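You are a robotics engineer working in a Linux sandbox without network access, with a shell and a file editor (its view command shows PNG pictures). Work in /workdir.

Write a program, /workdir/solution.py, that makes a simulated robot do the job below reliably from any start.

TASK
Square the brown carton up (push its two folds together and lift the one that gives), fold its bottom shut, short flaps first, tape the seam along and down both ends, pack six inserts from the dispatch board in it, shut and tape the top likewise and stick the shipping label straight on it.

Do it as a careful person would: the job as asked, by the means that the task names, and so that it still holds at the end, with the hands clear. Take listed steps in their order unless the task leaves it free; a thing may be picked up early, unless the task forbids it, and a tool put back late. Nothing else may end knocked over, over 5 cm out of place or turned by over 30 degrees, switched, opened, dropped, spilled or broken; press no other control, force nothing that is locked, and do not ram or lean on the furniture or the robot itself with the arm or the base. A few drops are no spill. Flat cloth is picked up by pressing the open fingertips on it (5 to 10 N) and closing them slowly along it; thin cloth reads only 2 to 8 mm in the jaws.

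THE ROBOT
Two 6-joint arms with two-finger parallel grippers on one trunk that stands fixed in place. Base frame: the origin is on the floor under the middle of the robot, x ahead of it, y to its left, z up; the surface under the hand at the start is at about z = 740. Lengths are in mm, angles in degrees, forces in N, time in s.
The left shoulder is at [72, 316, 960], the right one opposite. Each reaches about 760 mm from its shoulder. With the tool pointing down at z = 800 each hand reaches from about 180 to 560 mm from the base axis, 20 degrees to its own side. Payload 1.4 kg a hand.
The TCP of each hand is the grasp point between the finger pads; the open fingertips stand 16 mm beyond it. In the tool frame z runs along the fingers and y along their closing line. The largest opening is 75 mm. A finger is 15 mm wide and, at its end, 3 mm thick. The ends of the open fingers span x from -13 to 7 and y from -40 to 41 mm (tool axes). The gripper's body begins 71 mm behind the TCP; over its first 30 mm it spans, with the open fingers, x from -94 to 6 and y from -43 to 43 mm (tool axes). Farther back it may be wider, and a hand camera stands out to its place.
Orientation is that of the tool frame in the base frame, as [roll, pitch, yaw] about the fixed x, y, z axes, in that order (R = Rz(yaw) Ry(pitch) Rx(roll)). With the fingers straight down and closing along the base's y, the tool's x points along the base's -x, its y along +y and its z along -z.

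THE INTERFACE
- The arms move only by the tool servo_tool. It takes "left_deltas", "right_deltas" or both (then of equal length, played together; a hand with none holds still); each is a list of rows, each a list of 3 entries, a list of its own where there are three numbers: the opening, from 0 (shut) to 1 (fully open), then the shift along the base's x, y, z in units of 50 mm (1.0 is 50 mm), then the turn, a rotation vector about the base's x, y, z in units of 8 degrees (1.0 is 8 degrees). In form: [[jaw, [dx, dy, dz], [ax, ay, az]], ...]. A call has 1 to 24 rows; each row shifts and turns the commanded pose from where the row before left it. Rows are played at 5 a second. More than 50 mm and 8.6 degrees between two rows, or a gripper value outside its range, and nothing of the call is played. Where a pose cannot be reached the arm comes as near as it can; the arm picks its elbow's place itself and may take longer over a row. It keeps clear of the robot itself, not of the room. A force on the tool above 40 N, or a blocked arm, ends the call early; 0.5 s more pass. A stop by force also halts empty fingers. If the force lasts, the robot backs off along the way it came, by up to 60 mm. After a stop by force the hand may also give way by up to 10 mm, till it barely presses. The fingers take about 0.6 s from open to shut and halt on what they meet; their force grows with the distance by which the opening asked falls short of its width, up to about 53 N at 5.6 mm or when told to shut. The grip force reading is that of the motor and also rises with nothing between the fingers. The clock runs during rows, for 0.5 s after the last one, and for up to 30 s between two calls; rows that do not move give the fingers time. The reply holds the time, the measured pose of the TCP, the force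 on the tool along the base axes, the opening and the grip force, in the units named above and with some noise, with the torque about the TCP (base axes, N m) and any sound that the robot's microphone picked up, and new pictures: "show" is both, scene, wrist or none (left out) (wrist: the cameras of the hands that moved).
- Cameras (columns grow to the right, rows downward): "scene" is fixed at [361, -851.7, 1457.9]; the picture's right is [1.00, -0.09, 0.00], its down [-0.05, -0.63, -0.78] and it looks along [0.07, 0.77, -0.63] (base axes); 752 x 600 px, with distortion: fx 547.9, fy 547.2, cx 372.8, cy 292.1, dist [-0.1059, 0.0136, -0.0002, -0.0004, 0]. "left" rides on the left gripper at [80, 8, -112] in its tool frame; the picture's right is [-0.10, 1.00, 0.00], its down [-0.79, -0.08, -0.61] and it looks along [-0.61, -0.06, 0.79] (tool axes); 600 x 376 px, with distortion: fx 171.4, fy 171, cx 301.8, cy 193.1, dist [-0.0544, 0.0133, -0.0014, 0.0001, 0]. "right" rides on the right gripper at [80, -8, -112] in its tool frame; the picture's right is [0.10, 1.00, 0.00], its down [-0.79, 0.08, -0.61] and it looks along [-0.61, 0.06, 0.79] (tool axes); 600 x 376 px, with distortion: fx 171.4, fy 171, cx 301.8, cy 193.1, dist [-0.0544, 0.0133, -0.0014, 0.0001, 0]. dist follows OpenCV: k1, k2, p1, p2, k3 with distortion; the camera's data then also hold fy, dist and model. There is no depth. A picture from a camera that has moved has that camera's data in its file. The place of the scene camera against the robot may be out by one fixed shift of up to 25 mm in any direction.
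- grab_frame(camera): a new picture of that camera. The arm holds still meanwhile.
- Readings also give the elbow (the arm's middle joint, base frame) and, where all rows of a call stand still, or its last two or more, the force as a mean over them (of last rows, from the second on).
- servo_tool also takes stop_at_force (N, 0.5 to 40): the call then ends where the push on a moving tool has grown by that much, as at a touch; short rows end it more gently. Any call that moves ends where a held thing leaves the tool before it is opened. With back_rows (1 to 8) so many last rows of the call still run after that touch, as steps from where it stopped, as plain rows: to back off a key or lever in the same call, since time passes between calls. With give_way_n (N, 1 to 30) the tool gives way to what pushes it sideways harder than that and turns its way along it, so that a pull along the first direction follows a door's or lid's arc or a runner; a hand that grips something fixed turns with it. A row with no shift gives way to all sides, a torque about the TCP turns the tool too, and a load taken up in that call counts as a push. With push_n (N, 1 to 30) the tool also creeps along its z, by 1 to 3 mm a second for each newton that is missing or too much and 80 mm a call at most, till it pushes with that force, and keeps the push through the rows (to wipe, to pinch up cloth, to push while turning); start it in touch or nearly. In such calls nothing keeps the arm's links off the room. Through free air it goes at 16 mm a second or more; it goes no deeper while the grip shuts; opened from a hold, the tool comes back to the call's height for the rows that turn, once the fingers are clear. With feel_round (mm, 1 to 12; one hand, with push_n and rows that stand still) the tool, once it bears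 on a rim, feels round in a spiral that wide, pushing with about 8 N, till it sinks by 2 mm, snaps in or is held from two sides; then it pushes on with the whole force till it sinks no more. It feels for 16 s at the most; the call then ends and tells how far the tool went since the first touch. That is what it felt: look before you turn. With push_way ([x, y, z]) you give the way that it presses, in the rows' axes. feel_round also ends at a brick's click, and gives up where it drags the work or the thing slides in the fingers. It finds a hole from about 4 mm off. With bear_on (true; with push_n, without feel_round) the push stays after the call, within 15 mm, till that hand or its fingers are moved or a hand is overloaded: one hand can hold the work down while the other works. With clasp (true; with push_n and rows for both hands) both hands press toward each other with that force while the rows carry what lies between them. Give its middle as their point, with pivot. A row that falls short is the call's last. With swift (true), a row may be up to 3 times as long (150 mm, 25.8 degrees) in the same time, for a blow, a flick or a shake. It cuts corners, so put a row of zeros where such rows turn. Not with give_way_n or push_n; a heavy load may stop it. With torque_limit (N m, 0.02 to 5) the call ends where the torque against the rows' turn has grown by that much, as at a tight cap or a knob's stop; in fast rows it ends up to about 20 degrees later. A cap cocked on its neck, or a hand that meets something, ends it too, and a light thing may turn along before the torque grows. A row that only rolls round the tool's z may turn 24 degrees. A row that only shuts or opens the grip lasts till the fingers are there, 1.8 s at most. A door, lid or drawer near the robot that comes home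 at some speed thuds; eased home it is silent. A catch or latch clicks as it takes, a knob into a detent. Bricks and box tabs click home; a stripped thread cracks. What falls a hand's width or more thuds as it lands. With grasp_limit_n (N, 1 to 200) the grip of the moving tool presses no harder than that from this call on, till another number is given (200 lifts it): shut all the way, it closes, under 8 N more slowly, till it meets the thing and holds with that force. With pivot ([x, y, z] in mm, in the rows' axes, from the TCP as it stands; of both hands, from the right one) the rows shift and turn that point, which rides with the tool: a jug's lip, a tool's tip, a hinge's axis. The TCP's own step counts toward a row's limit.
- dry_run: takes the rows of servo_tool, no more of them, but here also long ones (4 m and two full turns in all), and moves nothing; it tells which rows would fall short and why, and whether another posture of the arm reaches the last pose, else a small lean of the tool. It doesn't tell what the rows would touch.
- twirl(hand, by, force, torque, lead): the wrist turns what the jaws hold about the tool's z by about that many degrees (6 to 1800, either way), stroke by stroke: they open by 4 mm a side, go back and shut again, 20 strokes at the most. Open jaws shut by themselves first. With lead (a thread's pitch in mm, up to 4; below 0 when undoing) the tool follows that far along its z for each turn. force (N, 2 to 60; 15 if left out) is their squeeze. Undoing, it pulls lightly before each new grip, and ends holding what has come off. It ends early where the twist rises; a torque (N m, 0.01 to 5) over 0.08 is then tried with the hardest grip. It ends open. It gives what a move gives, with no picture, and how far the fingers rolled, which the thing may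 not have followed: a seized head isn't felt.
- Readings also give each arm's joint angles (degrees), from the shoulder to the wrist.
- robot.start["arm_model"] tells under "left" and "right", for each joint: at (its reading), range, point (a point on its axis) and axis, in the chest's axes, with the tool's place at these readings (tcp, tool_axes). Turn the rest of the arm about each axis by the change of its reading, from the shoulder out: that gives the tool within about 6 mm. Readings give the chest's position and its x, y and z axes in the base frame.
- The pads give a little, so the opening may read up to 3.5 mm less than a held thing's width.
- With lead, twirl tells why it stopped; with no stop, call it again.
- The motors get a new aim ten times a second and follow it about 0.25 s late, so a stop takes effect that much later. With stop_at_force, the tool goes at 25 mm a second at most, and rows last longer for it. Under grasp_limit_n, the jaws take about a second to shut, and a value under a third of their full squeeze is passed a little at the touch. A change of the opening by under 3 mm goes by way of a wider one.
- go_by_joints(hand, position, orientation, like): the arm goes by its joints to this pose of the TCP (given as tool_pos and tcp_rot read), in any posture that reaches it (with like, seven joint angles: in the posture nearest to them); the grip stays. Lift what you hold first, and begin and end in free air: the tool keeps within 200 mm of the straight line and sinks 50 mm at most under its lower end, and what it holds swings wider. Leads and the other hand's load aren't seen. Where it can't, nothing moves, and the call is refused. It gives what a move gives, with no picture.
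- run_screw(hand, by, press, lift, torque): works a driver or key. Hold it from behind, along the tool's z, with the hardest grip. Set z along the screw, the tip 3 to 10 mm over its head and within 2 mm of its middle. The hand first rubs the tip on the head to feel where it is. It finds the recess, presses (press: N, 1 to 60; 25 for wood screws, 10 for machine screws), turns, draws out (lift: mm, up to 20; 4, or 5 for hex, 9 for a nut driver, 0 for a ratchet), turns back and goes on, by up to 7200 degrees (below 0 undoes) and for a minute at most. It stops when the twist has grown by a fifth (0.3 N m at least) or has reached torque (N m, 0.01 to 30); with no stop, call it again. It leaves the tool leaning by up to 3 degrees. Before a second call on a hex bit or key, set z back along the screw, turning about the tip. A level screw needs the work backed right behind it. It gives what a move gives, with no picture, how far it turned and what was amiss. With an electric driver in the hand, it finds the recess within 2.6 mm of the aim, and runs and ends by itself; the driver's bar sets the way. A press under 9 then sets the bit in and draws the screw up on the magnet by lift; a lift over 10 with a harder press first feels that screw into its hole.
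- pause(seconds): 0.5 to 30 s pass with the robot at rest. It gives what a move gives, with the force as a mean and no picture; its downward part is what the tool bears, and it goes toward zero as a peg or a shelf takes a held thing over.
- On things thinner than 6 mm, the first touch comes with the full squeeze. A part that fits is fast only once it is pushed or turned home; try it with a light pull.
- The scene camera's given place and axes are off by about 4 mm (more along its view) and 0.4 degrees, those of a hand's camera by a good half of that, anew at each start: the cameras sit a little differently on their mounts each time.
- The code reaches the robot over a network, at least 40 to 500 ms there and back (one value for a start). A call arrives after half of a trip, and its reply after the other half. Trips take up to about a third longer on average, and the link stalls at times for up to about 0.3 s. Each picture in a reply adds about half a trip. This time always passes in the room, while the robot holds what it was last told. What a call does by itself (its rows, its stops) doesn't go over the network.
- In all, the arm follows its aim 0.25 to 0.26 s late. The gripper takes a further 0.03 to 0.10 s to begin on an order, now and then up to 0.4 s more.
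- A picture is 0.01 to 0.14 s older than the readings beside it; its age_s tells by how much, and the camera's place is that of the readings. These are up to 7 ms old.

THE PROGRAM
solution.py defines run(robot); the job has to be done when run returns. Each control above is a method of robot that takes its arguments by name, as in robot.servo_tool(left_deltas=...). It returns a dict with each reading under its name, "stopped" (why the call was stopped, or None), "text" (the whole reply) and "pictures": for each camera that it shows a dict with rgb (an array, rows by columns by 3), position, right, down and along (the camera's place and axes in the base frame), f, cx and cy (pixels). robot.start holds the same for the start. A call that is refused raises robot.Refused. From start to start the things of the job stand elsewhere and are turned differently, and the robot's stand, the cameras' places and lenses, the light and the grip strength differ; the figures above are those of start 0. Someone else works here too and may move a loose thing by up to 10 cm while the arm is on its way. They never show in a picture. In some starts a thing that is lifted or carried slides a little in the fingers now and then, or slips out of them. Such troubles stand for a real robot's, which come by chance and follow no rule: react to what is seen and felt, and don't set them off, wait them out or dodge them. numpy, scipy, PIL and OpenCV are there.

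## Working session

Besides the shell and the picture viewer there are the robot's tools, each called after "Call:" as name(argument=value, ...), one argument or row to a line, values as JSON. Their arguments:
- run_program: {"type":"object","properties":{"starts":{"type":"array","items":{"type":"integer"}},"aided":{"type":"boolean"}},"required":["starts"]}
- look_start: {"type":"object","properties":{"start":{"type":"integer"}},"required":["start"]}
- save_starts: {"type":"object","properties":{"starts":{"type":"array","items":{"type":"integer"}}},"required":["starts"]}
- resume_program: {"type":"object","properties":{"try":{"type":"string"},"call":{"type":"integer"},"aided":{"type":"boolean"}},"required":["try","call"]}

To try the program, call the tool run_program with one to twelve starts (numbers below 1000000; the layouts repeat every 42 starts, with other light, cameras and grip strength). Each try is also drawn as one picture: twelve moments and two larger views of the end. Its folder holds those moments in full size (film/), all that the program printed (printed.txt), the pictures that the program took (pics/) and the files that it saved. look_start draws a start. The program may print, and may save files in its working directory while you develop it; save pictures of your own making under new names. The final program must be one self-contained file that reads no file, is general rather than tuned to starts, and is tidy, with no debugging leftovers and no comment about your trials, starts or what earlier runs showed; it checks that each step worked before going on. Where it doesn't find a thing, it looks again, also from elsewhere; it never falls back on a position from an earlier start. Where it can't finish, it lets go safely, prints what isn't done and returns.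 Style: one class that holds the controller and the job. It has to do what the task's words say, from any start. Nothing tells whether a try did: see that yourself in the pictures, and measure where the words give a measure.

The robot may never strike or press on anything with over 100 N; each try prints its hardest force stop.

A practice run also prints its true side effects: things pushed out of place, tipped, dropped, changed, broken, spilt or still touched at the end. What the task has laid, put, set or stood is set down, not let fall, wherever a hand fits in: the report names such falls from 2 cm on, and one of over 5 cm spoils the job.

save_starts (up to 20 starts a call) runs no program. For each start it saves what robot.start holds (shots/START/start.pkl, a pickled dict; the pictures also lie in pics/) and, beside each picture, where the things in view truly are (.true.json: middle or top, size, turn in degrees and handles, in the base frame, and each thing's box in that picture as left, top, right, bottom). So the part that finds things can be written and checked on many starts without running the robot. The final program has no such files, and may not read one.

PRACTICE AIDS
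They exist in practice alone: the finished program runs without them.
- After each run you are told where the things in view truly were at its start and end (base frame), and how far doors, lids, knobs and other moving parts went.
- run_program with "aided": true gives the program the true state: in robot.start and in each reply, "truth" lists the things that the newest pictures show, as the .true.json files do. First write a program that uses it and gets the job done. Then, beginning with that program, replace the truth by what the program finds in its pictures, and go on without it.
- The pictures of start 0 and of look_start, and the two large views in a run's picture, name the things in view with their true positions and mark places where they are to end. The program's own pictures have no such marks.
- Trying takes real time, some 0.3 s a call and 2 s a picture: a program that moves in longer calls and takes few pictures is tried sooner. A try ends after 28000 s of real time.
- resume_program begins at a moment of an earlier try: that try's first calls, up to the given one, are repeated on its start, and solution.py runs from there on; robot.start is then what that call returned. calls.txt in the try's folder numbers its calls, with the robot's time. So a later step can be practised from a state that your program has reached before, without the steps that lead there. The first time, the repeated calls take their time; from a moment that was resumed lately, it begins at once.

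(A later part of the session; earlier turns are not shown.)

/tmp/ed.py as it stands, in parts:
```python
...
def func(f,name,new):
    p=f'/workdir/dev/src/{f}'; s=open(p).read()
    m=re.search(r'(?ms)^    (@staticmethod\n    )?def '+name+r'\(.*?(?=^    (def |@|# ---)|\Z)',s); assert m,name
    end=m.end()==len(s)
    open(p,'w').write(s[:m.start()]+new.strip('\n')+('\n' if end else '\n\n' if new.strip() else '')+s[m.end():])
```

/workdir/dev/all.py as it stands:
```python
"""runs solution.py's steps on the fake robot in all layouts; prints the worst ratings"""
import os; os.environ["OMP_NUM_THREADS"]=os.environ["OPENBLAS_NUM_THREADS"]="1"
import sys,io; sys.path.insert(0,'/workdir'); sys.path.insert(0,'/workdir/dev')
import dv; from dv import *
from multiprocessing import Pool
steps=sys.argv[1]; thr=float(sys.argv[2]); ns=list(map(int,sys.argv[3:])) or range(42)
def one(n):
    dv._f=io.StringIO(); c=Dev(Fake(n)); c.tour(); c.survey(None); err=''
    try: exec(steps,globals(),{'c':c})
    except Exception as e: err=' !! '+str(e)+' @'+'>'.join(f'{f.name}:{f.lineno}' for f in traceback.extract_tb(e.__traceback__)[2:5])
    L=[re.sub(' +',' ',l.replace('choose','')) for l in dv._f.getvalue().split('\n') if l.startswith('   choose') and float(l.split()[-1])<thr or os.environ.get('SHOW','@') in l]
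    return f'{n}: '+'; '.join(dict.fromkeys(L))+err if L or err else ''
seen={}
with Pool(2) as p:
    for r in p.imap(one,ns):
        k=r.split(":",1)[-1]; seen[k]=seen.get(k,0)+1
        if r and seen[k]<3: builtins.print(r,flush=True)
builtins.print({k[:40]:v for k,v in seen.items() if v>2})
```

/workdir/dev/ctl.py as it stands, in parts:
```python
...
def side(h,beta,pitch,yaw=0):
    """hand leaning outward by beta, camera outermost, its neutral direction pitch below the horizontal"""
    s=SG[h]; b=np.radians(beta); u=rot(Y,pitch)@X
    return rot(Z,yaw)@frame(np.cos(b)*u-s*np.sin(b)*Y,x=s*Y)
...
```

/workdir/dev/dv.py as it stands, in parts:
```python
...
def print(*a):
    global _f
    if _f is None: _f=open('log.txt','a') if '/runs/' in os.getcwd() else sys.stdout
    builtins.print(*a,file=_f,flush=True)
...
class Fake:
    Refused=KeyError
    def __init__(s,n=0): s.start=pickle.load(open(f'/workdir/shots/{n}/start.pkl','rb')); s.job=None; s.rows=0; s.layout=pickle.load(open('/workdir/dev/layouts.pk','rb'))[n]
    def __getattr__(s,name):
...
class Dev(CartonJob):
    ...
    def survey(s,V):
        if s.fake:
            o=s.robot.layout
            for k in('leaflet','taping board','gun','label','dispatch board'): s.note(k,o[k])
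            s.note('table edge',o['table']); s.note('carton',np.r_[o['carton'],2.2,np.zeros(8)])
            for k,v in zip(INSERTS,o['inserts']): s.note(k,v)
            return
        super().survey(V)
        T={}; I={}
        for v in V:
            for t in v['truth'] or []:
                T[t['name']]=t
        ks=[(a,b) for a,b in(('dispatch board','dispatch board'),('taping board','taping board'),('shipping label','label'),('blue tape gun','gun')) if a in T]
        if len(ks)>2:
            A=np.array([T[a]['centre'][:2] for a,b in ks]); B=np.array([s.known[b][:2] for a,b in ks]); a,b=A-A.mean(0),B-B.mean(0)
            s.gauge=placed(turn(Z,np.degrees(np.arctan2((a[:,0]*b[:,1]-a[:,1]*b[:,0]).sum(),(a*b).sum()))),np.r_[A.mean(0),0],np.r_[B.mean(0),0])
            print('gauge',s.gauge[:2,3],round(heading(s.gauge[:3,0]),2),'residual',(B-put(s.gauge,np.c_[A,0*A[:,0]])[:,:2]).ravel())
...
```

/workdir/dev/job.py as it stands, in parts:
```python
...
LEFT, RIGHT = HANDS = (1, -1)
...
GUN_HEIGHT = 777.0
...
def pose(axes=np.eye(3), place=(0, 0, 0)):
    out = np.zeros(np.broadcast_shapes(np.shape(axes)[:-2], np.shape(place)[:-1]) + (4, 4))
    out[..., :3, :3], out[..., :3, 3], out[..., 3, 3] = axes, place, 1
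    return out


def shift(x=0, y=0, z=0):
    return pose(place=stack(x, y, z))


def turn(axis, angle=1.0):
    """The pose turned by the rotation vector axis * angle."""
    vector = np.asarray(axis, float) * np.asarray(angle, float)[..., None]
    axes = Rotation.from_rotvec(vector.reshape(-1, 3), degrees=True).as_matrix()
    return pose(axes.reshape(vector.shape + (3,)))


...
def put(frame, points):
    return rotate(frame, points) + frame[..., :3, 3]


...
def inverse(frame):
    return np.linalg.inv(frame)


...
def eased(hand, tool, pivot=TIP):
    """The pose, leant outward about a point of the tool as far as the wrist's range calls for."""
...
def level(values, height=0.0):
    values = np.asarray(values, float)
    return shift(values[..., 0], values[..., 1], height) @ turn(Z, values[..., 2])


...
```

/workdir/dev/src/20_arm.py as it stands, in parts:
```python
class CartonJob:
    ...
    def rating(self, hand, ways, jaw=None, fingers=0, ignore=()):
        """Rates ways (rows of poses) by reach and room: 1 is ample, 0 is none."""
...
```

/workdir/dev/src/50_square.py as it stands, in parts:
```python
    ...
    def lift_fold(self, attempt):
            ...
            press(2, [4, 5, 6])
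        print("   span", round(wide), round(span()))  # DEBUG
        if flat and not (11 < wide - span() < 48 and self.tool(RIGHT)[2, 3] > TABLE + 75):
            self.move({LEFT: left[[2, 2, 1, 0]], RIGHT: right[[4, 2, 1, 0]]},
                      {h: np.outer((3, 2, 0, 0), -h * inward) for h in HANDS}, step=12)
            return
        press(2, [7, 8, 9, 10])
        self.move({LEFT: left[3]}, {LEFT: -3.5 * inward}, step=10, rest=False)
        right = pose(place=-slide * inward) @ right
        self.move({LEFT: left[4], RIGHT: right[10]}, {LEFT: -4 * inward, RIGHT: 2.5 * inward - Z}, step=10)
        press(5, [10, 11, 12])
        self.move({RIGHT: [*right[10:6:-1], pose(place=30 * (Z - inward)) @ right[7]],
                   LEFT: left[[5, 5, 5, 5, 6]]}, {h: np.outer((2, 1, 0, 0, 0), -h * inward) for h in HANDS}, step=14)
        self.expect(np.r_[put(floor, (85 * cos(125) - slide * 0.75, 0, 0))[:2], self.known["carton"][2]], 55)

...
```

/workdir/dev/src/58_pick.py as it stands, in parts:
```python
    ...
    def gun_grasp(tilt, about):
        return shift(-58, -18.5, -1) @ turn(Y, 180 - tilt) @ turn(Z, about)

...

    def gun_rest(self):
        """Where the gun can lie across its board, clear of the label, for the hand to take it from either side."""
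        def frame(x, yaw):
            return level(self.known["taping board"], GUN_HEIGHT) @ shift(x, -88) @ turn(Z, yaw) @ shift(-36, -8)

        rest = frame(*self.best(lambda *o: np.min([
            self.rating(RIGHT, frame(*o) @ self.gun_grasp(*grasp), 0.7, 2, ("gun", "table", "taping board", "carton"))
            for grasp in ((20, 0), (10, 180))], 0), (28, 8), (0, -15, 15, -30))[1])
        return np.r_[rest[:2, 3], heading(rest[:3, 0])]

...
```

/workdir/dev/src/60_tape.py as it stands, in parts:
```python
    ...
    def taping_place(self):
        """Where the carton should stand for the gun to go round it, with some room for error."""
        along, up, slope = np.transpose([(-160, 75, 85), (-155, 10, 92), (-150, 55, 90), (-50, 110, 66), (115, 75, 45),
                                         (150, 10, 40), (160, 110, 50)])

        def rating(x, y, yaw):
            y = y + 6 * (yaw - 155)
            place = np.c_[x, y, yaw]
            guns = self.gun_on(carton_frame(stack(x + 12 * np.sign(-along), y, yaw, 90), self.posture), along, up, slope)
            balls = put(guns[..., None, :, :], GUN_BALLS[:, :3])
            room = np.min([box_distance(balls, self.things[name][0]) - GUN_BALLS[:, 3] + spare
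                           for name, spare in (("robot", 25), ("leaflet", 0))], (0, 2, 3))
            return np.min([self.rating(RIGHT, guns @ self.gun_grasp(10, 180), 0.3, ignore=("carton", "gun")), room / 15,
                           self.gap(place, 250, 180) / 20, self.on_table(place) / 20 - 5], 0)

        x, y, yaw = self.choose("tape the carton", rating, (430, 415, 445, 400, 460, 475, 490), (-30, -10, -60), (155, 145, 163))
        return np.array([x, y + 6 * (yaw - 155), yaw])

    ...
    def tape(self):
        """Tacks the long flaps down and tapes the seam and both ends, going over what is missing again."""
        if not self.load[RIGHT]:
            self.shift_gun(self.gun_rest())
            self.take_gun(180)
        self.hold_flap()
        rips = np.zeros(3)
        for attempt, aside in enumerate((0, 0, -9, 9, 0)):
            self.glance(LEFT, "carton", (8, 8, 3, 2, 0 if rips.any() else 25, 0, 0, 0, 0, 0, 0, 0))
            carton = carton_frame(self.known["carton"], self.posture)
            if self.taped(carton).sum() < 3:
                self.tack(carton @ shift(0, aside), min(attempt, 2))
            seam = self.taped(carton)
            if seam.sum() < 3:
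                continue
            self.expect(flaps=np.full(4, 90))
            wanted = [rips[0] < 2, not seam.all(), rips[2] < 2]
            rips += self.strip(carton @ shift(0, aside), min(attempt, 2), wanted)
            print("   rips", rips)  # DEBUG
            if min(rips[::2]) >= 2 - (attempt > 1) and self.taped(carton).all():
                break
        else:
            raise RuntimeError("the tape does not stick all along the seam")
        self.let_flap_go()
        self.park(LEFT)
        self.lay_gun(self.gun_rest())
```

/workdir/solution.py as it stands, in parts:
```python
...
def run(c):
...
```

```bash
cd /workdir; cat > /tmp/e3.py <<'E'
import sys; sys.path.insert(0,'/tmp'); from ed import *
sub('50_square.py','''        right = pose(place=-slide * inward) @ right
''','''        right = eased(RIGHT, pose(place=-slide * inward) @ right)
''')
sub('50_square.py','[*right[10:6:-1], pose(place=30 * (Z - inward)) @ right[7]]','[*right[10:6:-1], eased(RIGHT, pose(place=30 * (Z - inward)) @ right[7])]')
func('58_pick.py','gun_rest','''
    def gun_rest(self):
        """Where the gun can lie across its board, clear of label and carton, for the hand to take it from either side."""
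        board = self.known["taping board"]
        along = np.interp(board[1], (-365, -315), (28, 75))
        rest = level(board, GUN_HEIGHT) @ shift(along - 36, -96)
        return np.r_[rest[:2, 3], board[2]]
''')
sub('60_tape.py','''            y = y + 6 * (yaw - 155)
''','''            y = y + 6 * (yaw - 155) + aside
''')
sub('60_tape.py','return np.array([x, y + 6 * (yaw - 155), yaw])','return np.array([x, y + 6 * (yaw - 155) + aside, yaw])')
sub('60_tape.py','''(160, 110, 50)])

''','''(160, 110, 50)])
        aside = np.interp(self.known["taping board"][1], (-345, -305), (0, 25))

''')
E
cat > /tmp/a.py <<'E'
import sys; sys.path.insert(0,'/workdir/dev'); from dv import *
import dv,io; dv._f=io.StringIO()
o=[]
for n in range(42):
  c=Dev(Fake(n)); c.survey(None); r=c.gun_rest(); b=c.known['taping board']
  o.append((round(r[2]-b[2]),round(put(inverse(level(b)),put(level(r),(36,8,0)))[0]),n))
builtins.print([x for x in o if x[:2]!=(0,28)])
E
python3 /tmp/a.py; python3 /tmp/e3.py; bash dev/build
time python3 dev/all.py "c.posture='on flaps'; c.note('carton',np.r_[c.taping_place(),90,50,90,50,90,0,0,0,0]); c.shift_gun(c.gun_rest()); c.take_gun(180); c.lay_gun(c.gun_rest()); c.put_gun_back()" 0.6 2>&1 | cut -c1-230; python3 dev/all.py "[f() for _,f in c.steps()[1:]]" 0.4 22 23 10 13 2>&1 | cut -c1-330
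```

```text
[(-15, 28, 2), (-15, 28, 6), (-15, 28, 8), (15, 28, 13), (-15, 28, 18), (15, 28, 22), (-15, 28, 24), (-15, 28, 25), (-15, 28, 38), (-15, 28, 40)]
18:  take the tape gun [ 17. 180.] 0.49
38:  take the tape gun [ 17. 180.] -0.15 !! the right hand cannot reach its work @take_gun:1434>pick:34>pick:1387
{'': 40}
22:  pack 0 -32 insert 6 [180. 0. 22. 0.] 0.31;  pack 0 30 insert 2 [180. 8. 12. 6.] 0.34
23:  pack 0 -32 insert 4 [180. 0. 22. 0.] 0.31;  pack 0 30 insert 2 [ 0. 8. 12. 6.] 0.34
10:  pack 0 -32 insert 2 [ 0. 0. 22. 0.] 0.31;  pack 0 30 insert 1 [ 0. 8. 12. 6.] 0.34;  tape the carton [475. -10. 155.] 0.25
13:  stop the fold [ 9. -30. 26. 0.] 0.2;  lift the fold [ 9. 0. -15. -10.] 0.35;  pack 0 -32 insert 2 [ 0. 0. 22. 0.] 0.31;  pack 0 30 insert 5 [ 0. 8. 12. 6.] 0.34
{}
real	0m14.464s
user	0m27.476s
sys	0m0.428s
```

```bash
cd /workdir; cat > /tmp/e4.py <<'E'
import sys; sys.path.insert(0,'/tmp'); from ed import *
func('58_pick.py','gun_rest','''
    def gun_rest(self):
        """Where the gun can lie across its board, clear of label and carton, for the hand to take it from either side."""
        board, yaws = self.known["taping board"], np.array([0, -15, 15, -30])
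        along = np.interp(board[1], (-365, -315), (28, 75))
        rests = level(board, GUN_HEIGHT) @ shift(along, -88) @ turn(Z, yaws) @ shift(-36, -8)
        worth = np.min([self.rating(RIGHT, rests[:, None] @ self.gun_grasp(*grasp), 0.7, 2,
                                    ("gun", "table", "taping board", "carton")) for grasp in ((20, 0), (10, 180))], 0)
        best = np.argmax(worth - abs(yaws) / 300)
        return np.r_[rests[best, :2, 3], board[2] + yaws[best]]
''')
E
python3 /tmp/e4.py; bash dev/build
python3 dev/all.py "c.posture='on flaps'; c.note('carton',np.r_[c.taping_place(),90,50,90,50,90,0,0,0,0]); c.shift_gun(c.gun_rest()); c.take_gun(180); c.lay_gun(c.gun_rest()); c.put_gun_back()" 0.6 2>&1 | cut -c1-230; bash dev/whole; timeout 200 python3 -c "
import solution as S
S.run(S.Fake(3))" | grep -v "choose\|look\|glance\|hand" | tail -22 | cut -c1-150
```

```text
{'': 42}
Done: find the things on the bench
   shove [407.  -13.5  88. ] [454.1   0.9  89.5] 4.129350378960794 20.44022716485989
   span 416 415
   span 416 390
Done: square the carton up
Done: stand it up
Done: fold its bottom shut
   rips [3. 0. 3.]
Done: tape the bottom
Done: turn it over
Done: pack the inserts
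Done: fold its top shut
   rips [3. 0. 3.]
Done: tape the top
Done: put the tape gun back
Done: take the label
Done: stick it on
Done: confirm the label
```

Call:
run_program(
  starts=[85,86,87,88,89,91,92,94,96,101,106,122],
  aided=true,
)

```text
start 85: the program ran to its end; ended at 130 s after 58 calls; force stops 0; side effects: none; picture: runs/064_start85/film.png
truly, at the start (base frame, mm): insert middle [629.0, 220.0, 765.0], turned -101.0 degrees; brown carton inside top [466.0, 28.0, 828.0], turned -92.0 degrees; insert middle [445.0, 341.0, 765.0], turned -101.0 degrees; insert middle [645.0, 300.0, 765.0], turned -103.0 degrees; insert middle [529.0, 240.0, 765.0], turned -100.0 degrees; insert middle [429.0, 261.0, 765.0], turned -104.0 degrees; insert middle [545.0, 321.0, 765.0], turned -102.0 degrees; shipping label middle [532.0, -476.0, 823.0], turned -87.0 degrees; dispatch board middle [533.0, 281.0, 744.0], turned -102.0 degrees; brown carton left bottom flap middle [422.0, 65.0, 749.0], turned to 0.0 degrees (shut 90.0, open 0.0); brown carton back bottom flap middle [410.0, -139.0, 752.0], turned to 0.0 degrees (shut 90.0, open 0.0); brown carton front bottom flap middle [417.0, 30.0, 742.0], turned to 0.0 degrees (shut 90.0, open 0.0); brown carton right bottom flap middle [413.0, -175.0, 745.0], turned to -0.0 degrees (shut 90.0, open 0.0); brown carton left wall middle [512.0, 62.0, 749.0], turned to 2.0 degrees (shut 90.0, open 0.0); brown carton back wall middle [504.0, -143.0, 752.0], turned to 178.0 degrees (shut 90.0, open 0.0); brown carton right wall middle [502.0, -178.0, 745.0], turned to 2.0 degrees (shut 90.0, open 0.0)
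truly, at the end (base frame, mm): insert middle [629.0, 220.0, 765.0], turned -101.0 degrees; brown carton inside top [466.0, 28.0, 828.0], turned -92.0 degrees; insert middle [445.0, 341.0, 765.0], turned -101.0 degrees; insert middle [645.0, 300.0, 765.0], turned -103.0 degrees; insert middle [529.0, 240.0, 765.0], turned -100.0 degrees; insert middle [429.0, 261.0, 765.0], turned -104.0 degrees; insert middle [545.0, 321.0, 765.0], turned -102.0 degrees; shipping label middle [532.0, -476.0, 823.0], turned -87.0 degrees; taping board middle [483.0, -408.0, 744.0], turned -87.0 degrees; blue tape gun middle [483.0, -339.0, 777.0], turned 5.0 degrees; label feeder middle [558.0, -474.0, 785.0], turned -87.0 degrees; dispatch board middle [533.0, 281.0, 744.0], turned -102.0 degrees; brown carton right bottom flap middle [413.0, -175.0, 745.0], turned to -0.0 degrees (shut 90.0, open 0.0); brown carton back bottom flap middle [410.0, -139.0, 752.0], turned to 0.0 degrees (shut 90.0, open 0.0); brown carton right wall middle [502.0, -178.0, 745.0], turned to 2.0 degrees (shut 90.0, open 0.0)
truly, parts that move: brown carton left bottom flap turns from 90 (shut) to 0 (open) degrees: 0 at the start, 0 to 0 on the way, 0 at the end; brown carton back bottom flap turns from 90 (shut) to 0 (open) degrees: 0 at the start, 0 to 0 on the way, 0 at the end; brown carton front bottom flap turns from 90 (shut) to 0 (open) degrees: 0 at the start, 0 to 0 on the way, 0 at the end; brown carton right bottom flap turns from 90 (shut) to 0 (open) degrees: -0 at the start, -0 to -0 on the way, -0 at the end; brown carton left wall turns from 90 (shut) to 0 (open) degrees: 2 at the start, 2 to 2 on the way, 2 at the end; brown carton back wall turns from 90 (shut) to 0 (open) degrees: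 178 at the start, 178 to 178 on the way, 178 at the end; brown carton right wall turns from 90 (shut) to 0 (open) degrees: 2 at the start, 2 to 2 on the way, 2 at the end; brown carton left top flap turns from 90 (shut) to 0 (open) degrees: 0 at the start, 0 to 0 on the way, 0 at the end

start 86: the program ran to its end; ended at 125 s after 58 calls; force stops 0; side effects: none; picture: runs/064_start86/film.png
truly, at the start (base frame, mm): brown carton middle [338.0, -74.0, 742.0], turned -91.0 degrees; insert middle [540.0, 169.0, 765.0], turned 21.0 degrees; brown carton inside top [294.0, -73.0, 828.0], turned -91.0 degrees; insert middle [464.0, 137.0, 765.0], turned 24.0 degrees; insert middle [424.0, 230.0, 765.0], turned 23.0 degrees; insert middle [383.0, 324.0, 765.0], turned 22.0 degrees; insert middle [499.0, 263.0, 765.0], turned 25.0 degrees; insert middle [459.0, 357.0, 765.0], turned 24.0 degrees; shipping label middle [443.0, -583.0, 823.0], turned -91.0 degrees; brown carton left bottom flap middle [249.0, -37.0, 749.0], turned to 0.0 degrees (shut 90.0, open 0.0); brown carton front bottom flap middle [245.0, -72.0, 742.0], turned to 0.0 degrees (shut 90.0, open 0.0); brown carton left wall middle [339.0, -39.0, 749.0], turned to 2.0 degrees (shut 90.0, open 0.0); dispatch board middle [463.0, 243.0, 744.0], turned 23.0 degrees; brown carton left top flap middle [429.0, -41.0, 749.0], turned to 0.0 degrees (shut 90.0, open 0.0); brown carton front top flap middle [432.0, -76.0, 742.0], turned to 0.0 degrees (shut 90.0, open 0.0); brown carton back bottom flap middle [241.0, -242.0, 752.0], turned to 0.0 degrees (shut 90.0, open 0.0)
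truly, at the end (base frame, mm): insert middle [540.0, 169.0, 765.0], turned 21.0 degrees; brown carton inside top [294.0, -73.0, 828.0], turned -91.0 degrees; insert middle [464.0, 137.0, 765.0], turned 24.0 degrees; insert middle [424.0, 230.0, 765.0], turned 23.0 degrees; insert middle [383.0, 324.0, 765.0], turned 22.0 degrees; insert middle [499.0, 263.0, 765.0], turned 25.0 degrees; insert middle [459.0, 357.0, 765.0], turned 24.0 degrees; shipping label middle [443.0, -583.0, 823.0], turned -91.0 degrees; blue tape gun middle [404.0, -443.0, 777.0], turned 1.0 degrees; taping board middle [399.0, -512.0, 744.0], turned -91.0 degrees; label feeder middle [469.0, -583.0, 785.0], turned -91.0 degrees; brown carton right bottom flap middle [244.0, -277.0, 745.0], turned to -0.0 degrees (shut 90.0, open 0.0); brown carton back wall middle [335.0, -244.0, 752.0], turned to 178.0 degrees (shut 90.0, open 0.0); brown carton right top flap middle [424.0, -281.0, 745.0], turned to -0.0 degrees (shut 90.0, open 0.0); brown carton back bottom flap middle [241.0, -242.0, 752.0], turned to 0.0 degrees (shut 90.0, open 0.0); brown carton back top flap middle [429.0, -246.0, 752.0], turned to 0.0 degrees (shut 90.0, open 0.0)
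truly, parts that move: brown carton left bottom flap turns from 90 (shut) to 0 (open) degrees: 0 at the start, 0 to 0 on the way, 0 at the end; brown carton front bottom flap turns from 90 (shut) to 0 (open) degrees: 0 at the start, 0 to 0 on the way, 0 at the end; brown carton left wall turns from 90 (shut) to 0 (open) degrees: 2 at the start, 2 to 2 on the way, 2 at the end; brown carton left top flap turns from 90 (shut) to 0 (open) degrees: 0 at the start, 0 to 0 on the way, 0 at the end; brown carton front top flap turns from 90 (shut) to 0 (open) degrees: 0 at the start, 0 to 0 on the way, 0 at the end; brown carton back bottom flap turns from 90 (shut) to 0 (open) degrees: 0 at the start, 0 to 0 on the way, 0 at the end; brown carton right wall turns from 90 (shut) to 0 (open) degrees: 2 at the start, 2 to 2 on the way, 2 at the end; brown carton right bottom flap turns from 90 (shut) to 0 (open) degrees: -0 at the start, -0 to -0 on the way, -0 at the end

start 87: the program ran to its end; ended at 130 s after 58 calls; force stops 0; side effects: none; picture: runs/064_start87/film.png
truly, at the start (base frame, mm): brown carton middle [410.0, 71.0, 742.0], turned -92.0 degrees; insert middle [483.0, 479.0, 765.0], turned 120.0 degrees; brown carton inside top [365.0, 73.0, 828.0], turned -92.0 degrees; insert middle [354.0, 301.0, 765.0], turned 121.0 degrees; insert middle [526.0, 410.0, 765.0], turned 123.0 degrees; insert middle [440.0, 356.0, 765.0], turned 122.0 degrees; insert middle [310.0, 370.0, 765.0], turned 123.0 degrees; insert middle [396.0, 425.0, 765.0], turned 124.0 degrees; shipping label middle [470.0, -433.0, 823.0], turned -91.0 degrees; brown carton front bottom flap middle [316.0, 75.0, 742.0], turned to 0.0 degrees (shut 90.0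, open 0.0); brown carton left bottom flap middle [321.0, 110.0, 749.0], turned to 0.0 degrees (shut 90.0, open 0.0); brown carton back bottom flap middle [309.0, -95.0, 752.0], turned to 0.0 degrees (shut 90.0, open 0.0); brown carton left wall middle [411.0, 106.0, 749.0], turned to 2.0 degrees (shut 90.0, open 0.0); brown carton back wall middle [403.0, -99.0, 752.0], turned to 178.0 degrees (shut 90.0, open 0.0); dispatch board middle [422.0, 392.0, 744.0], turned 122.0 degrees; brown carton front top flap middle [504.0, 67.0, 742.0], turned to 0.0 degrees (shut 90.0, open 0.0)
truly, at the end (base frame, mm): brown carton middle [410.0, 71.0, 742.0], turned -92.0 degrees; insert middle [483.0, 479.0, 765.0], turned 120.0 degrees; insert middle [354.0, 301.0, 765.0], turned 121.0 degrees; insert middle [526.0, 410.0, 765.0], turned 123.0 degrees; insert middle [440.0, 356.0, 765.0], turned 122.0 degrees; insert middle [310.0, 370.0, 765.0], turned 123.0 degrees; insert middle [396.0, 425.0, 765.0], turned 124.0 degrees; shipping label middle [470.0, -433.0, 823.0], turned -91.0 degrees; label feeder middle [496.0, -433.0, 785.0], turned -91.0 degrees; taping board middle [427.0, -362.0, 744.0], turned -91.0 degrees; dispatch board middle [422.0, 392.0, 744.0], turned 122.0 degrees; blue tape gun middle [431.0, -293.0, 777.0], turned 1.0 degrees
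truly, parts that move: brown carton front bottom flap turns from 90 (shut) to 0 (open) degrees: 0 at the start, 0 to 0 on the way, 0 at the end; brown carton left bottom flap turns from 90 (shut) to 0 (open) degrees: 0 at the start, 0 to 0 on the way, 0 at the end; brown carton back bottom flap turns from 90 (shut) to 0 (open) degrees: 0 at the start, 0 to 0 on the way, 0 at the end; brown carton left wall turns from 90 (shut) to 0 (open) degrees: 2 at the start, 2 to 2 on the way, 2 at the end; brown carton back wall turns from 90 (shut) to 0 (open) degrees: 178 at the start, 178 to 178 on the way, 178 at the end; brown carton front top flap turns from 90 (shut) to 0 (open) degrees: 0 at the start, 0 to 0 on the way, 0 at the end; brown carton left top flap turns from 90 (shut) to 0 (open) degrees: 0 at the start, 0 to 0 on the way, 0 at the end; brown carton back top flap turns from 90 (shut) to 0 (open) degrees: 0 at the start, 0 to 0 on the way, 0 at the end

start 88: the program ran to its end; ended at 132 s after 58 calls; force stops 0; side effects: none; picture: runs/064_start88/film.png
truly, at the start (base frame, mm): brown carton middle [520.0, 72.0, 742.0], turned -93.0 degrees; insert middle [514.0, 499.0, 765.0], turned -137.0 degrees; brown carton inside top [476.0, 75.0, 828.0], turned -93.0 degrees; insert middle [582.0, 423.0, 765.0], turned -138.0 degrees; insert middle [589.0, 292.0, 765.0], turned -137.0 degrees; insert middle [521.0, 368.0, 765.0], turned -136.0 degrees; insert middle [650.0, 347.0, 765.0], turned -139.0 degrees; insert middle [453.0, 444.0, 765.0], turned -140.0 degrees; shipping label middle [599.0, -429.0, 823.0], turned -88.0 degrees; brown carton back bottom flap middle [418.0, -93.0, 752.0], turned to 0.0 degrees (shut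 90.0, open 0.0); brown carton right bottom flap middle [420.0, -128.0, 745.0], turned to -0.0 degrees (shut 90.0, open 0.0); brown carton front bottom flap middle [426.0, 77.0, 742.0], turned to 0.0 degrees (shut 90.0, open 0.0); brown carton left bottom flap middle [432.0, 112.0, 749.0], turned to 0.0 degrees (shut 90.0, open 0.0); brown carton back wall middle [512.0, -97.0, 752.0], turned to 178.0 degrees (shut 90.0, open 0.0); brown carton left wall middle [522.0, 107.0, 749.0], turned to 2.0 degrees (shut 90.0, open 0.0); brown carton back top flap middle [605.0, -102.0, 752.0], turned to 0.0 degrees (shut 90.0, open 0.0)
truly, at the end (base frame, mm): brown carton middle [520.0, 72.0, 742.0], turned -93.0 degrees; insert middle [514.0, 499.0, 765.0], turned -137.0 degrees; brown carton inside top [476.0, 75.0, 828.0], turned -93.0 degrees; insert middle [582.0, 423.0, 765.0], turned -138.0 degrees; insert middle [589.0, 292.0, 765.0], turned -137.0 degrees; insert middle [521.0, 368.0, 765.0], turned -136.0 degrees; insert middle [650.0, 347.0, 765.0], turned -139.0 degrees; insert middle [453.0, 444.0, 765.0], turned -140.0 degrees; shipping label middle [599.0, -429.0, 823.0], turned -88.0 degrees; dispatch board middle [549.0, 398.0, 744.0], turned -138.0 degrees; taping board middle [551.0, -361.0, 744.0], turned -88.0 degrees; label feeder middle [625.0, -428.0, 785.0], turned -88.0 degrees; blue tape gun middle [552.0, -292.0, 777.0], turned 4.0 degrees
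truly, parts that move: brown carton back bottom flap turns from 90 (shut) to 0 (open) degrees: 0 at the start, 0 to 0 on the way, 0 at the end; brown carton right bottom flap turns from 90 (shut) to 0 (open) degrees: -0 at the start, -0 to -0 on the way, -0 at the end; brown carton front bottom flap turns from 90 (shut) to 0 (open) degrees: 0 at the start, 0 to 0 on the way, 0 at the end; brown carton left bottom flap turns from 90 (shut) to 0 (open) degrees: 0 at the start, 0 to 0 on the way, 0 at the end; brown carton back wall turns from 90 (shut) to 0 (open) degrees: 178 at the start, 178 to 178 on the way, 178 at the end; brown carton left wall turns from 90 (shut) to 0 (open) degrees: 2 at the start, 2 to 2 on the way, 2 at the end; brown carton back top flap turns from 90 (shut) to 0 (open) degrees: 0 at the start, 0 to 0 on the way, 0 at the end; brown carton left top flap turns from 90 (shut) to 0 (open) degrees: 0 at the start, 0 to 0 on the way, 0 at the end

start 89: the program ran to its end; ended at 124 s after 58 calls; force stops 0; side effects: none; picture: runs/064_start89/film.png
truly, at the start (base frame, mm): brown carton middle [487.0, 123.0, 742.0], turned -85.0 degrees; insert middle [503.0, 356.0, 765.0], turned 31.0 degrees; brown carton inside top [442.0, 119.0, 828.0], turned -85.0 degrees; insert middle [575.0, 397.0, 765.0], turned 28.0 degrees; insert middle [452.0, 444.0, 765.0], turned 30.0 degrees; insert middle [401.0, 532.0, 765.0], turned 29.0 degrees; insert middle [473.0, 573.0, 765.0], turned 31.0 degrees; insert middle [524.0, 485.0, 765.0], turned 32.0 degrees; shipping label middle [497.0, -390.0, 823.0], turned -80.0 degrees; brown carton back bottom flap middle [407.0, -54.0, 752.0], turned to 0.0 degrees (shut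 90.0, open 0.0); brown carton front bottom flap middle [393.0, 115.0, 742.0], turned to 0.0 degrees (shut 90.0, open 0.0); brown carton left bottom flap middle [394.0, 150.0, 749.0], turned to 0.0 degrees (shut 90.0, open 0.0); dispatch board middle [490.0, 461.0, 744.0], turned 30.0 degrees; brown carton back wall middle [501.0, -46.0, 752.0], turned to 178.0 degrees (shut 90.0, open 0.0); brown carton left wall middle [484.0, 158.0, 749.0], turned to 2.0 degrees (shut 90.0, open 0.0); blue tape gun middle [432.0, -260.0, 777.0], turned 12.0 degrees
truly, at the end (base frame, mm): brown carton middle [487.0, 123.0, 742.0], turned -85.0 degrees; insert middle [503.0, 356.0, 765.0], turned 31.0 degrees; brown carton inside top [442.0, 119.0, 828.0], turned -85.0 degrees; insert middle [575.0, 397.0, 765.0], turned 28.0 degrees; insert middle [452.0, 444.0, 765.0], turned 30.0 degrees; insert middle [401.0, 532.0, 765.0], turned 29.0 degrees; insert middle [473.0, 573.0, 765.0], turned 31.0 degrees; insert middle [524.0, 485.0, 765.0], turned 32.0 degrees; shipping label middle [497.0, -390.0, 823.0], turned -80.0 degrees; dispatch board middle [490.0, 461.0, 744.0], turned 30.0 degrees; label feeder middle [523.0, -385.0, 785.0], turned -80.0 degrees; taping board middle [441.0, -329.0, 744.0], turned -80.0 degrees; blue tape gun middle [432.0, -260.0, 777.0], turned 12.0 degrees; brown carton left bottom flap middle [394.0, 150.0, 749.0], turned to 0.0 degrees (shut 90.0, open 0.0); brown carton left wall middle [484.0, 158.0, 749.0], turned to 2.0 degrees (shut 90.0, open 0.0)
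truly, parts that move: brown carton back bottom flap turns from 90 (shut) to 0 (open) degrees: 0 at the start, 0 to 0 on the way, 0 at the end; brown carton front bottom flap turns from 90 (shut) to 0 (open) degrees: 0 at the start, 0 to 0 on the way, 0 at the end; brown carton left bottom flap turns from 90 (shut) to 0 (open) degrees: 0 at the start, 0 to 0 on the way, 0 at the end; brown carton back wall turns from 90 (shut) to 0 (open) degrees: 178 at the start, 178 to 178 on the way, 178 at the end; brown carton left wall turns from 90 (shut) to 0 (open) degrees: 2 at the start, 2 to 2 on the way, 2 at the end; brown carton left top flap turns from 90 (shut) to 0 (open) degrees: 0 at the start, 0 to 0 on the way, 0 at the end; brown carton back top flap turns from 90 (shut) to 0 (open) degrees: 0 at the start, 0 to 0 on the way, 0 at the end; brown carton front top flap turns from 90 (shut) to 0 (open) degrees: 0 at the start, 0 to 0 on the way, 0 at the end

start 91: the program ran to its end; ended at 135 s after 58 calls; force stops 0; side effects: none; picture: runs/064_start91/film.png
truly, at the start (base frame, mm): brown carton middle [395.0, 50.0, 742.0], turned -86.0 degrees; insert middle [501.0, 255.0, 765.0], turned 172.0 degrees; brown carton inside top [351.0, 47.0, 828.0], turned -86.0 degrees; insert middle [513.0, 356.0, 765.0], turned 173.0 degrees; insert middle [432.0, 366.0, 765.0], turned 175.0 degrees; insert middle [444.0, 467.0, 765.0], turned 171.0 degrees; insert middle [419.0, 265.0, 765.0], turned 174.0 degrees; insert middle [525.0, 457.0, 765.0], turned 174.0 degrees; shipping label middle [471.0, -482.0, 823.0], turned -96.0 degrees; brown carton left bottom flap middle [303.0, 79.0, 749.0], turned to 0.0 degrees (shut 90.0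, open 0.0); brown carton front bottom flap middle [302.0, 43.0, 742.0], turned to 0.0 degrees (shut 90.0, open 0.0); brown carton left wall middle [393.0, 85.0, 749.0], turned to 2.0 degrees (shut 90.0, open 0.0); brown carton back bottom flap middle [313.0, -126.0, 752.0], turned to 0.0 degrees (shut 90.0, open 0.0); brown carton right bottom flap middle [319.0, -161.0, 745.0], turned to -0.0 degrees (shut 90.0, open 0.0); brown carton back wall middle [407.0, -120.0, 752.0], turned to 178.0 degrees (shut 90.0, open 0.0); dispatch board middle [473.0, 365.0, 744.0], turned 173.0 degrees
truly, at the end (base frame, mm): insert middle [501.0, 255.0, 765.0], turned 172.0 degrees; brown carton inside top [351.0, 47.0, 828.0], turned -86.0 degrees; insert middle [513.0, 356.0, 765.0], turned 173.0 degrees; insert middle [432.0, 366.0, 765.0], turned 175.0 degrees; insert middle [444.0, 467.0, 765.0], turned 171.0 degrees; insert middle [419.0, 265.0, 765.0], turned 174.0 degrees; insert middle [525.0, 457.0, 765.0], turned 174.0 degrees; shipping label middle [471.0, -482.0, 823.0], turned -96.0 degrees; label feeder middle [497.0, -484.0, 785.0], turned -96.0 degrees; taping board middle [434.0, -407.0, 744.0], turned -96.0 degrees; blue tape gun middle [445.0, -339.0, 777.0], turned -4.0 degrees; dispatch board middle [473.0, 365.0, 744.0], turned 173.0 degrees; brown carton right wall middle [409.0, -155.0, 745.0], turned to 2.0 degrees (shut 90.0, open 0.0); brown carton back bottom flap middle [313.0, -126.0, 752.0], turned to 0.0 degrees (shut 90.0, open 0.0)
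truly, parts that move: brown carton left bottom flap turns from 90 (shut) to 0 (open) degrees: 0 at the start, 0 to 0 on the way, 0 at the end; brown carton front bottom flap turns from 90 (shut) to 0 (open) degrees: 0 at the start, 0 to 0 on the way, 0 at the end; brown carton left wall turns from 90 (shut) to 0 (open) degrees: 2 at the start, 2 to 2 on the way, 2 at the end; brown carton back bottom flap turns from 90 (shut) to 0 (open) degrees: 0 at the start, 0 to 0 on the way, 0 at the end; brown carton right bottom flap turns from 90 (shut) to 0 (open) degrees: -0 at the start, -0 to -0 on the way, -0 at the end; brown carton back wall turns from 90 (shut) to 0 (open) degrees: 178 at the start, 178 to 178 on the way, 178 at the end; brown carton left top flap turns from 90 (shut) to 0 (open) degrees: 0 at the start, 0 to 0 on the way, 0 at the end; brown carton right wall turns from 90 (shut) to 0 (open) degrees: 2 at the start, 2 to 2 on the way, 2 at the end

start 92: the program ran to its end; ended at 129 s after 58 calls; force stops 0; side effects: none; picture: runs/064_start92/film.png
truly, at the start (base frame, mm): insert middle [559.0, 299.0, 765.0], turned -105.0 degrees; brown carton inside top [468.0, 74.0, 828.0], turned -115.0 degrees; insert middle [484.0, 406.0, 765.0], turned -106.0 degrees; insert middle [363.0, 356.0, 765.0], turned -108.0 degrees; insert middle [461.0, 327.0, 765.0], turned -104.0 degrees; insert middle [386.0, 435.0, 765.0], turned -105.0 degrees; insert middle [582.0, 378.0, 765.0], turned -107.0 degrees; shipping label middle [588.0, -490.0, 823.0], turned -75.0 degrees; brown carton back bottom flap middle [350.0, -58.0, 752.0], turned to 0.0 degrees (shut 90.0, open 0.0); brown carton right bottom flap middle [338.0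, -92.0, 745.0], turned to -0.0 degrees (shut 90.0, open 0.0); brown carton back wall middle [435.0, -99.0, 752.0], turned to 178.0 degrees (shut 90.0, open 0.0); brown carton right wall middle [420.0, -131.0, 745.0], turned to 2.0 degrees (shut 90.0, open 0.0); brown carton front bottom flap middle [423.0, 95.0, 742.0], turned to 0.0 degrees (shut 90.0, open 0.0); brown carton left bottom flap middle [442.0, 125.0, 749.0], turned to 0.0 degrees (shut 90.0, open 0.0); brown carton back top flap middle [519.0, -139.0, 752.0], turned to 0.0 degrees (shut 90.0, open 0.0); brown carton right top flap middle [501.0, -169.0, 745.0], turned to -0.0 degrees (shut 90.0, open 0.0)
truly, at the end (base frame, mm): insert middle [559.0, 299.0, 765.0], turned -105.0 degrees; brown carton inside top [468.0, 74.0, 828.0], turned -115.0 degrees; insert middle [484.0, 406.0, 765.0], turned -106.0 degrees; insert middle [363.0, 356.0, 765.0], turned -108.0 degrees; insert middle [461.0, 327.0, 765.0], turned -104.0 degrees; insert middle [386.0, 435.0, 765.0], turned -105.0 degrees; insert middle [582.0, 378.0, 765.0], turned -107.0 degrees; shipping label middle [588.0, -490.0, 823.0], turned -75.0 degrees; dispatch board middle [469.0, 368.0, 744.0], turned -106.0 degrees; blue tape gun middle [512.0, -366.0, 777.0], turned 17.0 degrees; taping board middle [526.0, -434.0, 744.0], turned -75.0 degrees; label feeder middle [613.0, -483.0, 785.0], turned -75.0 degrees; brown carton right top flap middle [501.0, -169.0, 745.0], turned to -0.0 degrees (shut 90.0, open 0.0)
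truly, parts that move: brown carton back bottom flap turns from 90 (shut) to 0 (open) degrees: 0 at the start, 0 to 0 on the way, 0 at the end; brown carton right bottom flap turns from 90 (shut) to 0 (open) degrees: -0 at the start, -0 to -0 on the way, -0 at the end; brown carton back wall turns from 90 (shut) to 0 (open) degrees: 178 at the start, 178 to 178 on the way, 178 at the end; brown carton right wall turns from 90 (shut) to 0 (open) degrees: 2 at the start, 2 to 2 on the way, 2 at the end; brown carton front bottom flap turns from 90 (shut) to 0 (open) degrees: 0 at the start, 0 to 0 on the way, 0 at the end; brown carton left bottom flap turns from 90 (shut) to 0 (open) degrees: 0 at the start, 0 to 0 on the way, 0 at the end; brown carton back top flap turns from 90 (shut) to 0 (open) degrees: 0 at the start, 0 to 0 on the way, 0 at the end; brown carton right top flap turns from 90 (shut) to 0 (open) degrees: -0 at the start, -0 to -0 on the way, -0 at the end

start 94: the program ran to its end; ended at 125 s after 58 calls; force stops 0; side effects: none; picture: runs/064_start94/film.png
truly, at the start (base frame, mm): insert middle [446.0, 392.0, 765.0], turned -101.0 degrees; brown carton inside top [509.0, 166.0, 828.0], turned -113.0 degrees; insert middle [460.0, 473.0, 765.0], turned -98.0 degrees; insert middle [547.0, 375.0, 765.0], turned -97.0 degrees; insert middle [648.0, 358.0, 765.0], turned -98.0 degrees; insert middle [661.0, 439.0, 765.0], turned -100.0 degrees; insert middle [560.0, 456.0, 765.0], turned -99.0 degrees; shipping label middle [590.0, -385.0, 823.0], turned -90.0 degrees; brown carton back bottom flap middle [398.0, 28.0, 752.0], turned to 0.0 degrees (shut 90.0, open 0.0); brown carton right bottom flap middle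 [388.0, -6.0, 745.0], turned to -0.0 degrees (shut 90.0, open 0.0); brown carton back wall middle [485.0, -8.0, 752.0], turned to 178.0 degrees (shut 90.0, open 0.0); brown carton right wall middle [471.0, -41.0, 745.0], turned to 2.0 degrees (shut 90.0, open 0.0); brown carton front bottom flap middle [463.0, 185.0, 742.0], turned to 0.0 degrees (shut 90.0, open 0.0); brown carton left bottom flap middle [480.0, 215.0, 749.0], turned to 0.0 degrees (shut 90.0, open 0.0); brown carton right top flap middle [554.0, -75.0, 745.0], turned to -0.0 degrees (shut 90.0, open 0.0); brown carton back top flap middle [571.0, -44.0, 752.0], turned to 0.0 degrees (shut 90.0, open 0.0)
truly, at the end (base frame, mm): insert middle [446.0, 392.0, 765.0], turned -101.0 degrees; brown carton inside top [509.0, 166.0, 828.0], turned -113.0 degrees; insert middle [460.0, 473.0, 765.0], turned -98.0 degrees; insert middle [547.0, 375.0, 765.0], turned -97.0 degrees; insert middle [648.0, 358.0, 765.0], turned -98.0 degrees; insert middle [661.0, 439.0, 765.0], turned -100.0 degrees; insert middle [560.0, 456.0, 765.0], turned -99.0 degrees; shipping label middle [590.0, -385.0, 823.0], turned -90.0 degrees; dispatch board middle [550.0, 416.0, 744.0], turned -99.0 degrees; taping board middle [545.0, -315.0, 744.0], turned -90.0 degrees; label feeder middle [616.0, -385.0, 785.0], turned -90.0 degrees; brown carton left bottom flap middle [480.0, 215.0, 749.0], turned to 0.0 degrees (shut 90.0, open 0.0); blue tape gun middle [549.0, -246.0, 777.0], turned 2.0 degrees; brown carton front bottom flap middle [463.0, 185.0, 742.0], turned to 0.0 degrees (shut 90.0, open 0.0)
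truly, parts that move: brown carton back bottom flap turns from 90 (shut) to 0 (open) degrees: 0 at the start, 0 to 0 on the way, 0 at the end; brown carton right bottom flap turns from 90 (shut) to 0 (open) degrees: -0 at the start, -0 to -0 on the way, -0 at the end; brown carton back wall turns from 90 (shut) to 0 (open) degrees: 178 at the start, 178 to 178 on the way, 178 at the end; brown carton right wall turns from 90 (shut) to 0 (open) degrees: 2 at the start, 2 to 2 on the way, 2 at the end; brown carton front bottom flap turns from 90 (shut) to 0 (open) degrees: 0 at the start, 0 to 0 on the way, 0 at the end; brown carton left bottom flap turns from 90 (shut) to 0 (open) degrees: 0 at the start, 0 to 0 on the way, 0 at the end; brown carton right top flap turns from 90 (shut) to 0 (open) degrees: -0 at the start, -0 to -0 on the way, -0 at the end; brown carton back top flap turns from 90 (shut) to 0 (open) degrees: 0 at the start, 0 to 0 on the way, 0 at the end

start 96: the program ran to its end; ended at 134 s after 58 calls; force stops 0; side effects: none; picture: runs/064_start96/film.png
truly, at the start (base frame, mm): brown carton middle [385.0, -15.0, 742.0], turned -90.0 degrees; insert middle [409.0, 187.0, 765.0], turned -150.0 degrees; brown carton inside top [340.0, -15.0, 828.0], turned -90.0 degrees; insert middle [383.0, 406.0, 765.0], turned -150.0 degrees; insert middle [481.0, 227.0, 765.0], turned -152.0 degrees; insert middle [432.0, 316.0, 765.0], turned -151.0 degrees; insert middle [311.0, 366.0, 765.0], turned -153.0 degrees; insert middle [360.0, 277.0, 765.0], turned -149.0 degrees; shipping label middle [440.0, -535.0, 823.0], turned -90.0 degrees; brown carton left bottom flap middle [295.0, 20.0, 749.0], turned to 0.0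 degrees (shut 90.0, open 0.0); brown carton front bottom flap middle [291.0, -15.0, 742.0], turned to 0.0 degrees (shut 90.0, open 0.0); dispatch board middle [394.0, 300.0, 744.0], turned -151.0 degrees; brown carton left wall middle [385.0, 20.0, 749.0], turned to 2.0 degrees (shut 90.0, open 0.0); brown carton back bottom flap middle [291.0, -185.0, 752.0], turned to 0.0 degrees (shut 90.0, open 0.0); brown carton left top flap middle [475.0, 20.0, 749.0], turned to 0.0 degrees (shut 90.0, open 0.0); brown carton back wall middle [385.0, -185.0, 752.0], turned to 178.0 degrees (shut 90.0, open 0.0)
truly, at the end (base frame, mm): insert middle [409.0, 187.0, 765.0], turned -150.0 degrees; brown carton inside top [340.0, -15.0, 828.0], turned -90.0 degrees; insert middle [383.0, 406.0, 765.0], turned -150.0 degrees; insert middle [481.0, 227.0, 765.0], turned -152.0 degrees; insert middle [432.0, 316.0, 765.0], turned -151.0 degrees; insert middle [311.0, 366.0, 765.0], turned -153.0 degrees; insert middle [360.0, 277.0, 765.0], turned -149.0 degrees; shipping label middle [440.0, -535.0, 823.0], turned -90.0 degrees; blue tape gun middle [399.0, -396.0, 777.0], turned 2.0 degrees; taping board middle [395.0, -465.0, 744.0], turned -90.0 degrees; label feeder middle [466.0, -535.0, 785.0], turned -90.0 degrees; dispatch board middle [394.0, 300.0, 744.0], turned -151.0 degrees; brown carton right bottom flap middle [295.0, -220.0, 745.0], turned to -0.0 degrees (shut 90.0, open 0.0); brown carton back bottom flap middle [291.0, -185.0, 752.0], turned to 0.0 degrees (shut 90.0, open 0.0); brown carton back wall middle [385.0, -185.0, 752.0], turned to 178.0 degrees (shut 90.0, open 0.0); brown carton right top flap middle [475.0, -220.0, 745.0], turned to -0.0 degrees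 (shut 90.0, open 0.0)
truly, parts that move: brown carton left bottom flap turns from 90 (shut) to 0 (open) degrees: 0 at the start, 0 to 0 on the way, 0 at the end; brown carton front bottom flap turns from 90 (shut) to 0 (open) degrees: 0 at the start, 0 to 0 on the way, 0 at the end; brown carton left wall turns from 90 (shut) to 0 (open) degrees: 2 at the start, 2 to 2 on the way, 2 at the end; brown carton back bottom flap turns from 90 (shut) to 0 (open) degrees: 0 at the start, 0 to 0 on the way, 0 at the end; brown carton left top flap turns from 90 (shut) to 0 (open) degrees: 0 at the start, 0 to 0 on the way, 0 at the end; brown carton back wall turns from 90 (shut) to 0 (open) degrees: 178 at the start, 178 to 178 on the way, 178 at the end; brown carton right bottom flap turns from 90 (shut) to 0 (open) degrees: -0 at the start, -0 to -0 on the way, -0 at the end; brown carton right wall turns from 90 (shut) to 0 (open) degrees: 2 at the start, 2 to 2 on the way, 2 at the end

start 101: the program ran to its end; ended at 146 s after 58 calls; force stops 0; side effects: none; picture: runs/064_start101/film.png
truly, at the start (base frame, mm): brown carton middle [490.0, -23.0, 742.0], turned -92.0 degrees; insert middle [531.0, 415.0, 765.0], turned -34.0 degrees; brown carton inside top [445.0, -21.0, 828.0], turned -92.0 degrees; insert middle [489.0, 199.0, 765.0], turned -35.0 degrees; insert middle [600.0, 370.0, 765.0], turned -32.0 degrees; insert middle [545.0, 284.0, 765.0], turned -31.0 degrees; insert middle [420.0, 243.0, 765.0], turned -32.0 degrees; insert middle [476.0, 329.0, 765.0], turned -33.0 degrees; shipping label middle [538.0, -526.0, 823.0], turned -94.0 degrees; brown carton front bottom flap middle [396.0, -19.0, 742.0],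 turned to 0.0 degrees (shut 90.0, open 0.0); brown carton left bottom flap middle [401.0, 16.0, 749.0], turned to 0.0 degrees (shut 90.0, open 0.0); brown carton back bottom flap middle [390.0, -189.0, 752.0], turned to 0.0 degrees (shut 90.0, open 0.0); brown carton right bottom flap middle [392.0, -224.0, 745.0], turned to -0.0 degrees (shut 90.0, open 0.0); brown carton left wall middle [491.0, 12.0, 749.0], turned to 2.0 degrees (shut 90.0, open 0.0); brown carton back wall middle [484.0, -192.0, 752.0], turned to 178.0 degrees (shut 90.0, open 0.0); brown carton right wall middle [482.0, -228.0, 745.0], turned to 2.0 degrees (shut 90.0, open 0.0)
truly, at the end (base frame, mm): insert middle [531.0, 415.0, 765.0], turned -34.0 degrees; insert middle [489.0, 199.0, 765.0], turned -35.0 degrees; insert middle [600.0, 370.0, 765.0], turned -32.0 degrees; insert middle [545.0, 284.0, 765.0], turned -31.0 degrees; insert middle [420.0, 243.0, 765.0], turned -32.0 degrees; insert middle [476.0, 329.0, 765.0], turned -33.0 degrees; shipping label middle [538.0, -526.0, 823.0], turned -94.0 degrees; taping board middle [498.0, -453.0, 744.0], turned -94.0 degrees; blue tape gun middle [507.0, -384.0, 777.0], turned -2.0 degrees; label feeder middle [564.0, -528.0, 785.0], turned -94.0 degrees; brown carton right bottom flap middle [392.0, -224.0, 745.0], turned to -0.0 degrees (shut 90.0, open 0.0); dispatch board middle [508.0, 303.0, 744.0], turned -33.0 degrees; brown carton back bottom flap middle [390.0, -189.0, 752.0], turned to 0.0 degrees (shut 90.0, open 0.0); brown carton right wall middle [482.0, -228.0, 745.0], turned to 2.0 degrees (shut 90.0, open 0.0); brown carton back wall middle [484.0, -192.0, 752.0], turned to 178.0 degrees (shut 90.0, open 0.0)
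truly, parts that move: brown carton front bottom flap turns from 90 (shut) to 0 (open) degrees: 0 at the start, 0 to 0 on the way, 0 at the end; brown carton left bottom flap turns from 90 (shut) to 0 (open) degrees: 0 at the start, 0 to 0 on the way, 0 at the end; brown carton back bottom flap turns from 90 (shut) to 0 (open) degrees: 0 at the start, 0 to 0 on the way, 0 at the end; brown carton right bottom flap turns from 90 (shut) to 0 (open) degrees: -0 at the start, -0 to -0 on the way, -0 at the end; brown carton left wall turns from 90 (shut) to 0 (open) degrees: 2 at the start, 2 to 2 on the way, 2 at the end; brown carton back wall turns from 90 (shut) to 0 (open) degrees: 178 at the start, 178 to 178 on the way, 178 at the end; brown carton right wall turns from 90 (shut) to 0 (open) degrees: 2 at the start, 2 to 2 on the way, 2 at the end; brown carton front top flap turns from 90 (shut) to 0 (open) degrees: 0 at the start, 0 to 0 on the way, 0 at the end

start 106: the program ran to its end; ended at 127 s after 58 calls; force stops 0; side effects: none; picture: runs/064_start106/film.png
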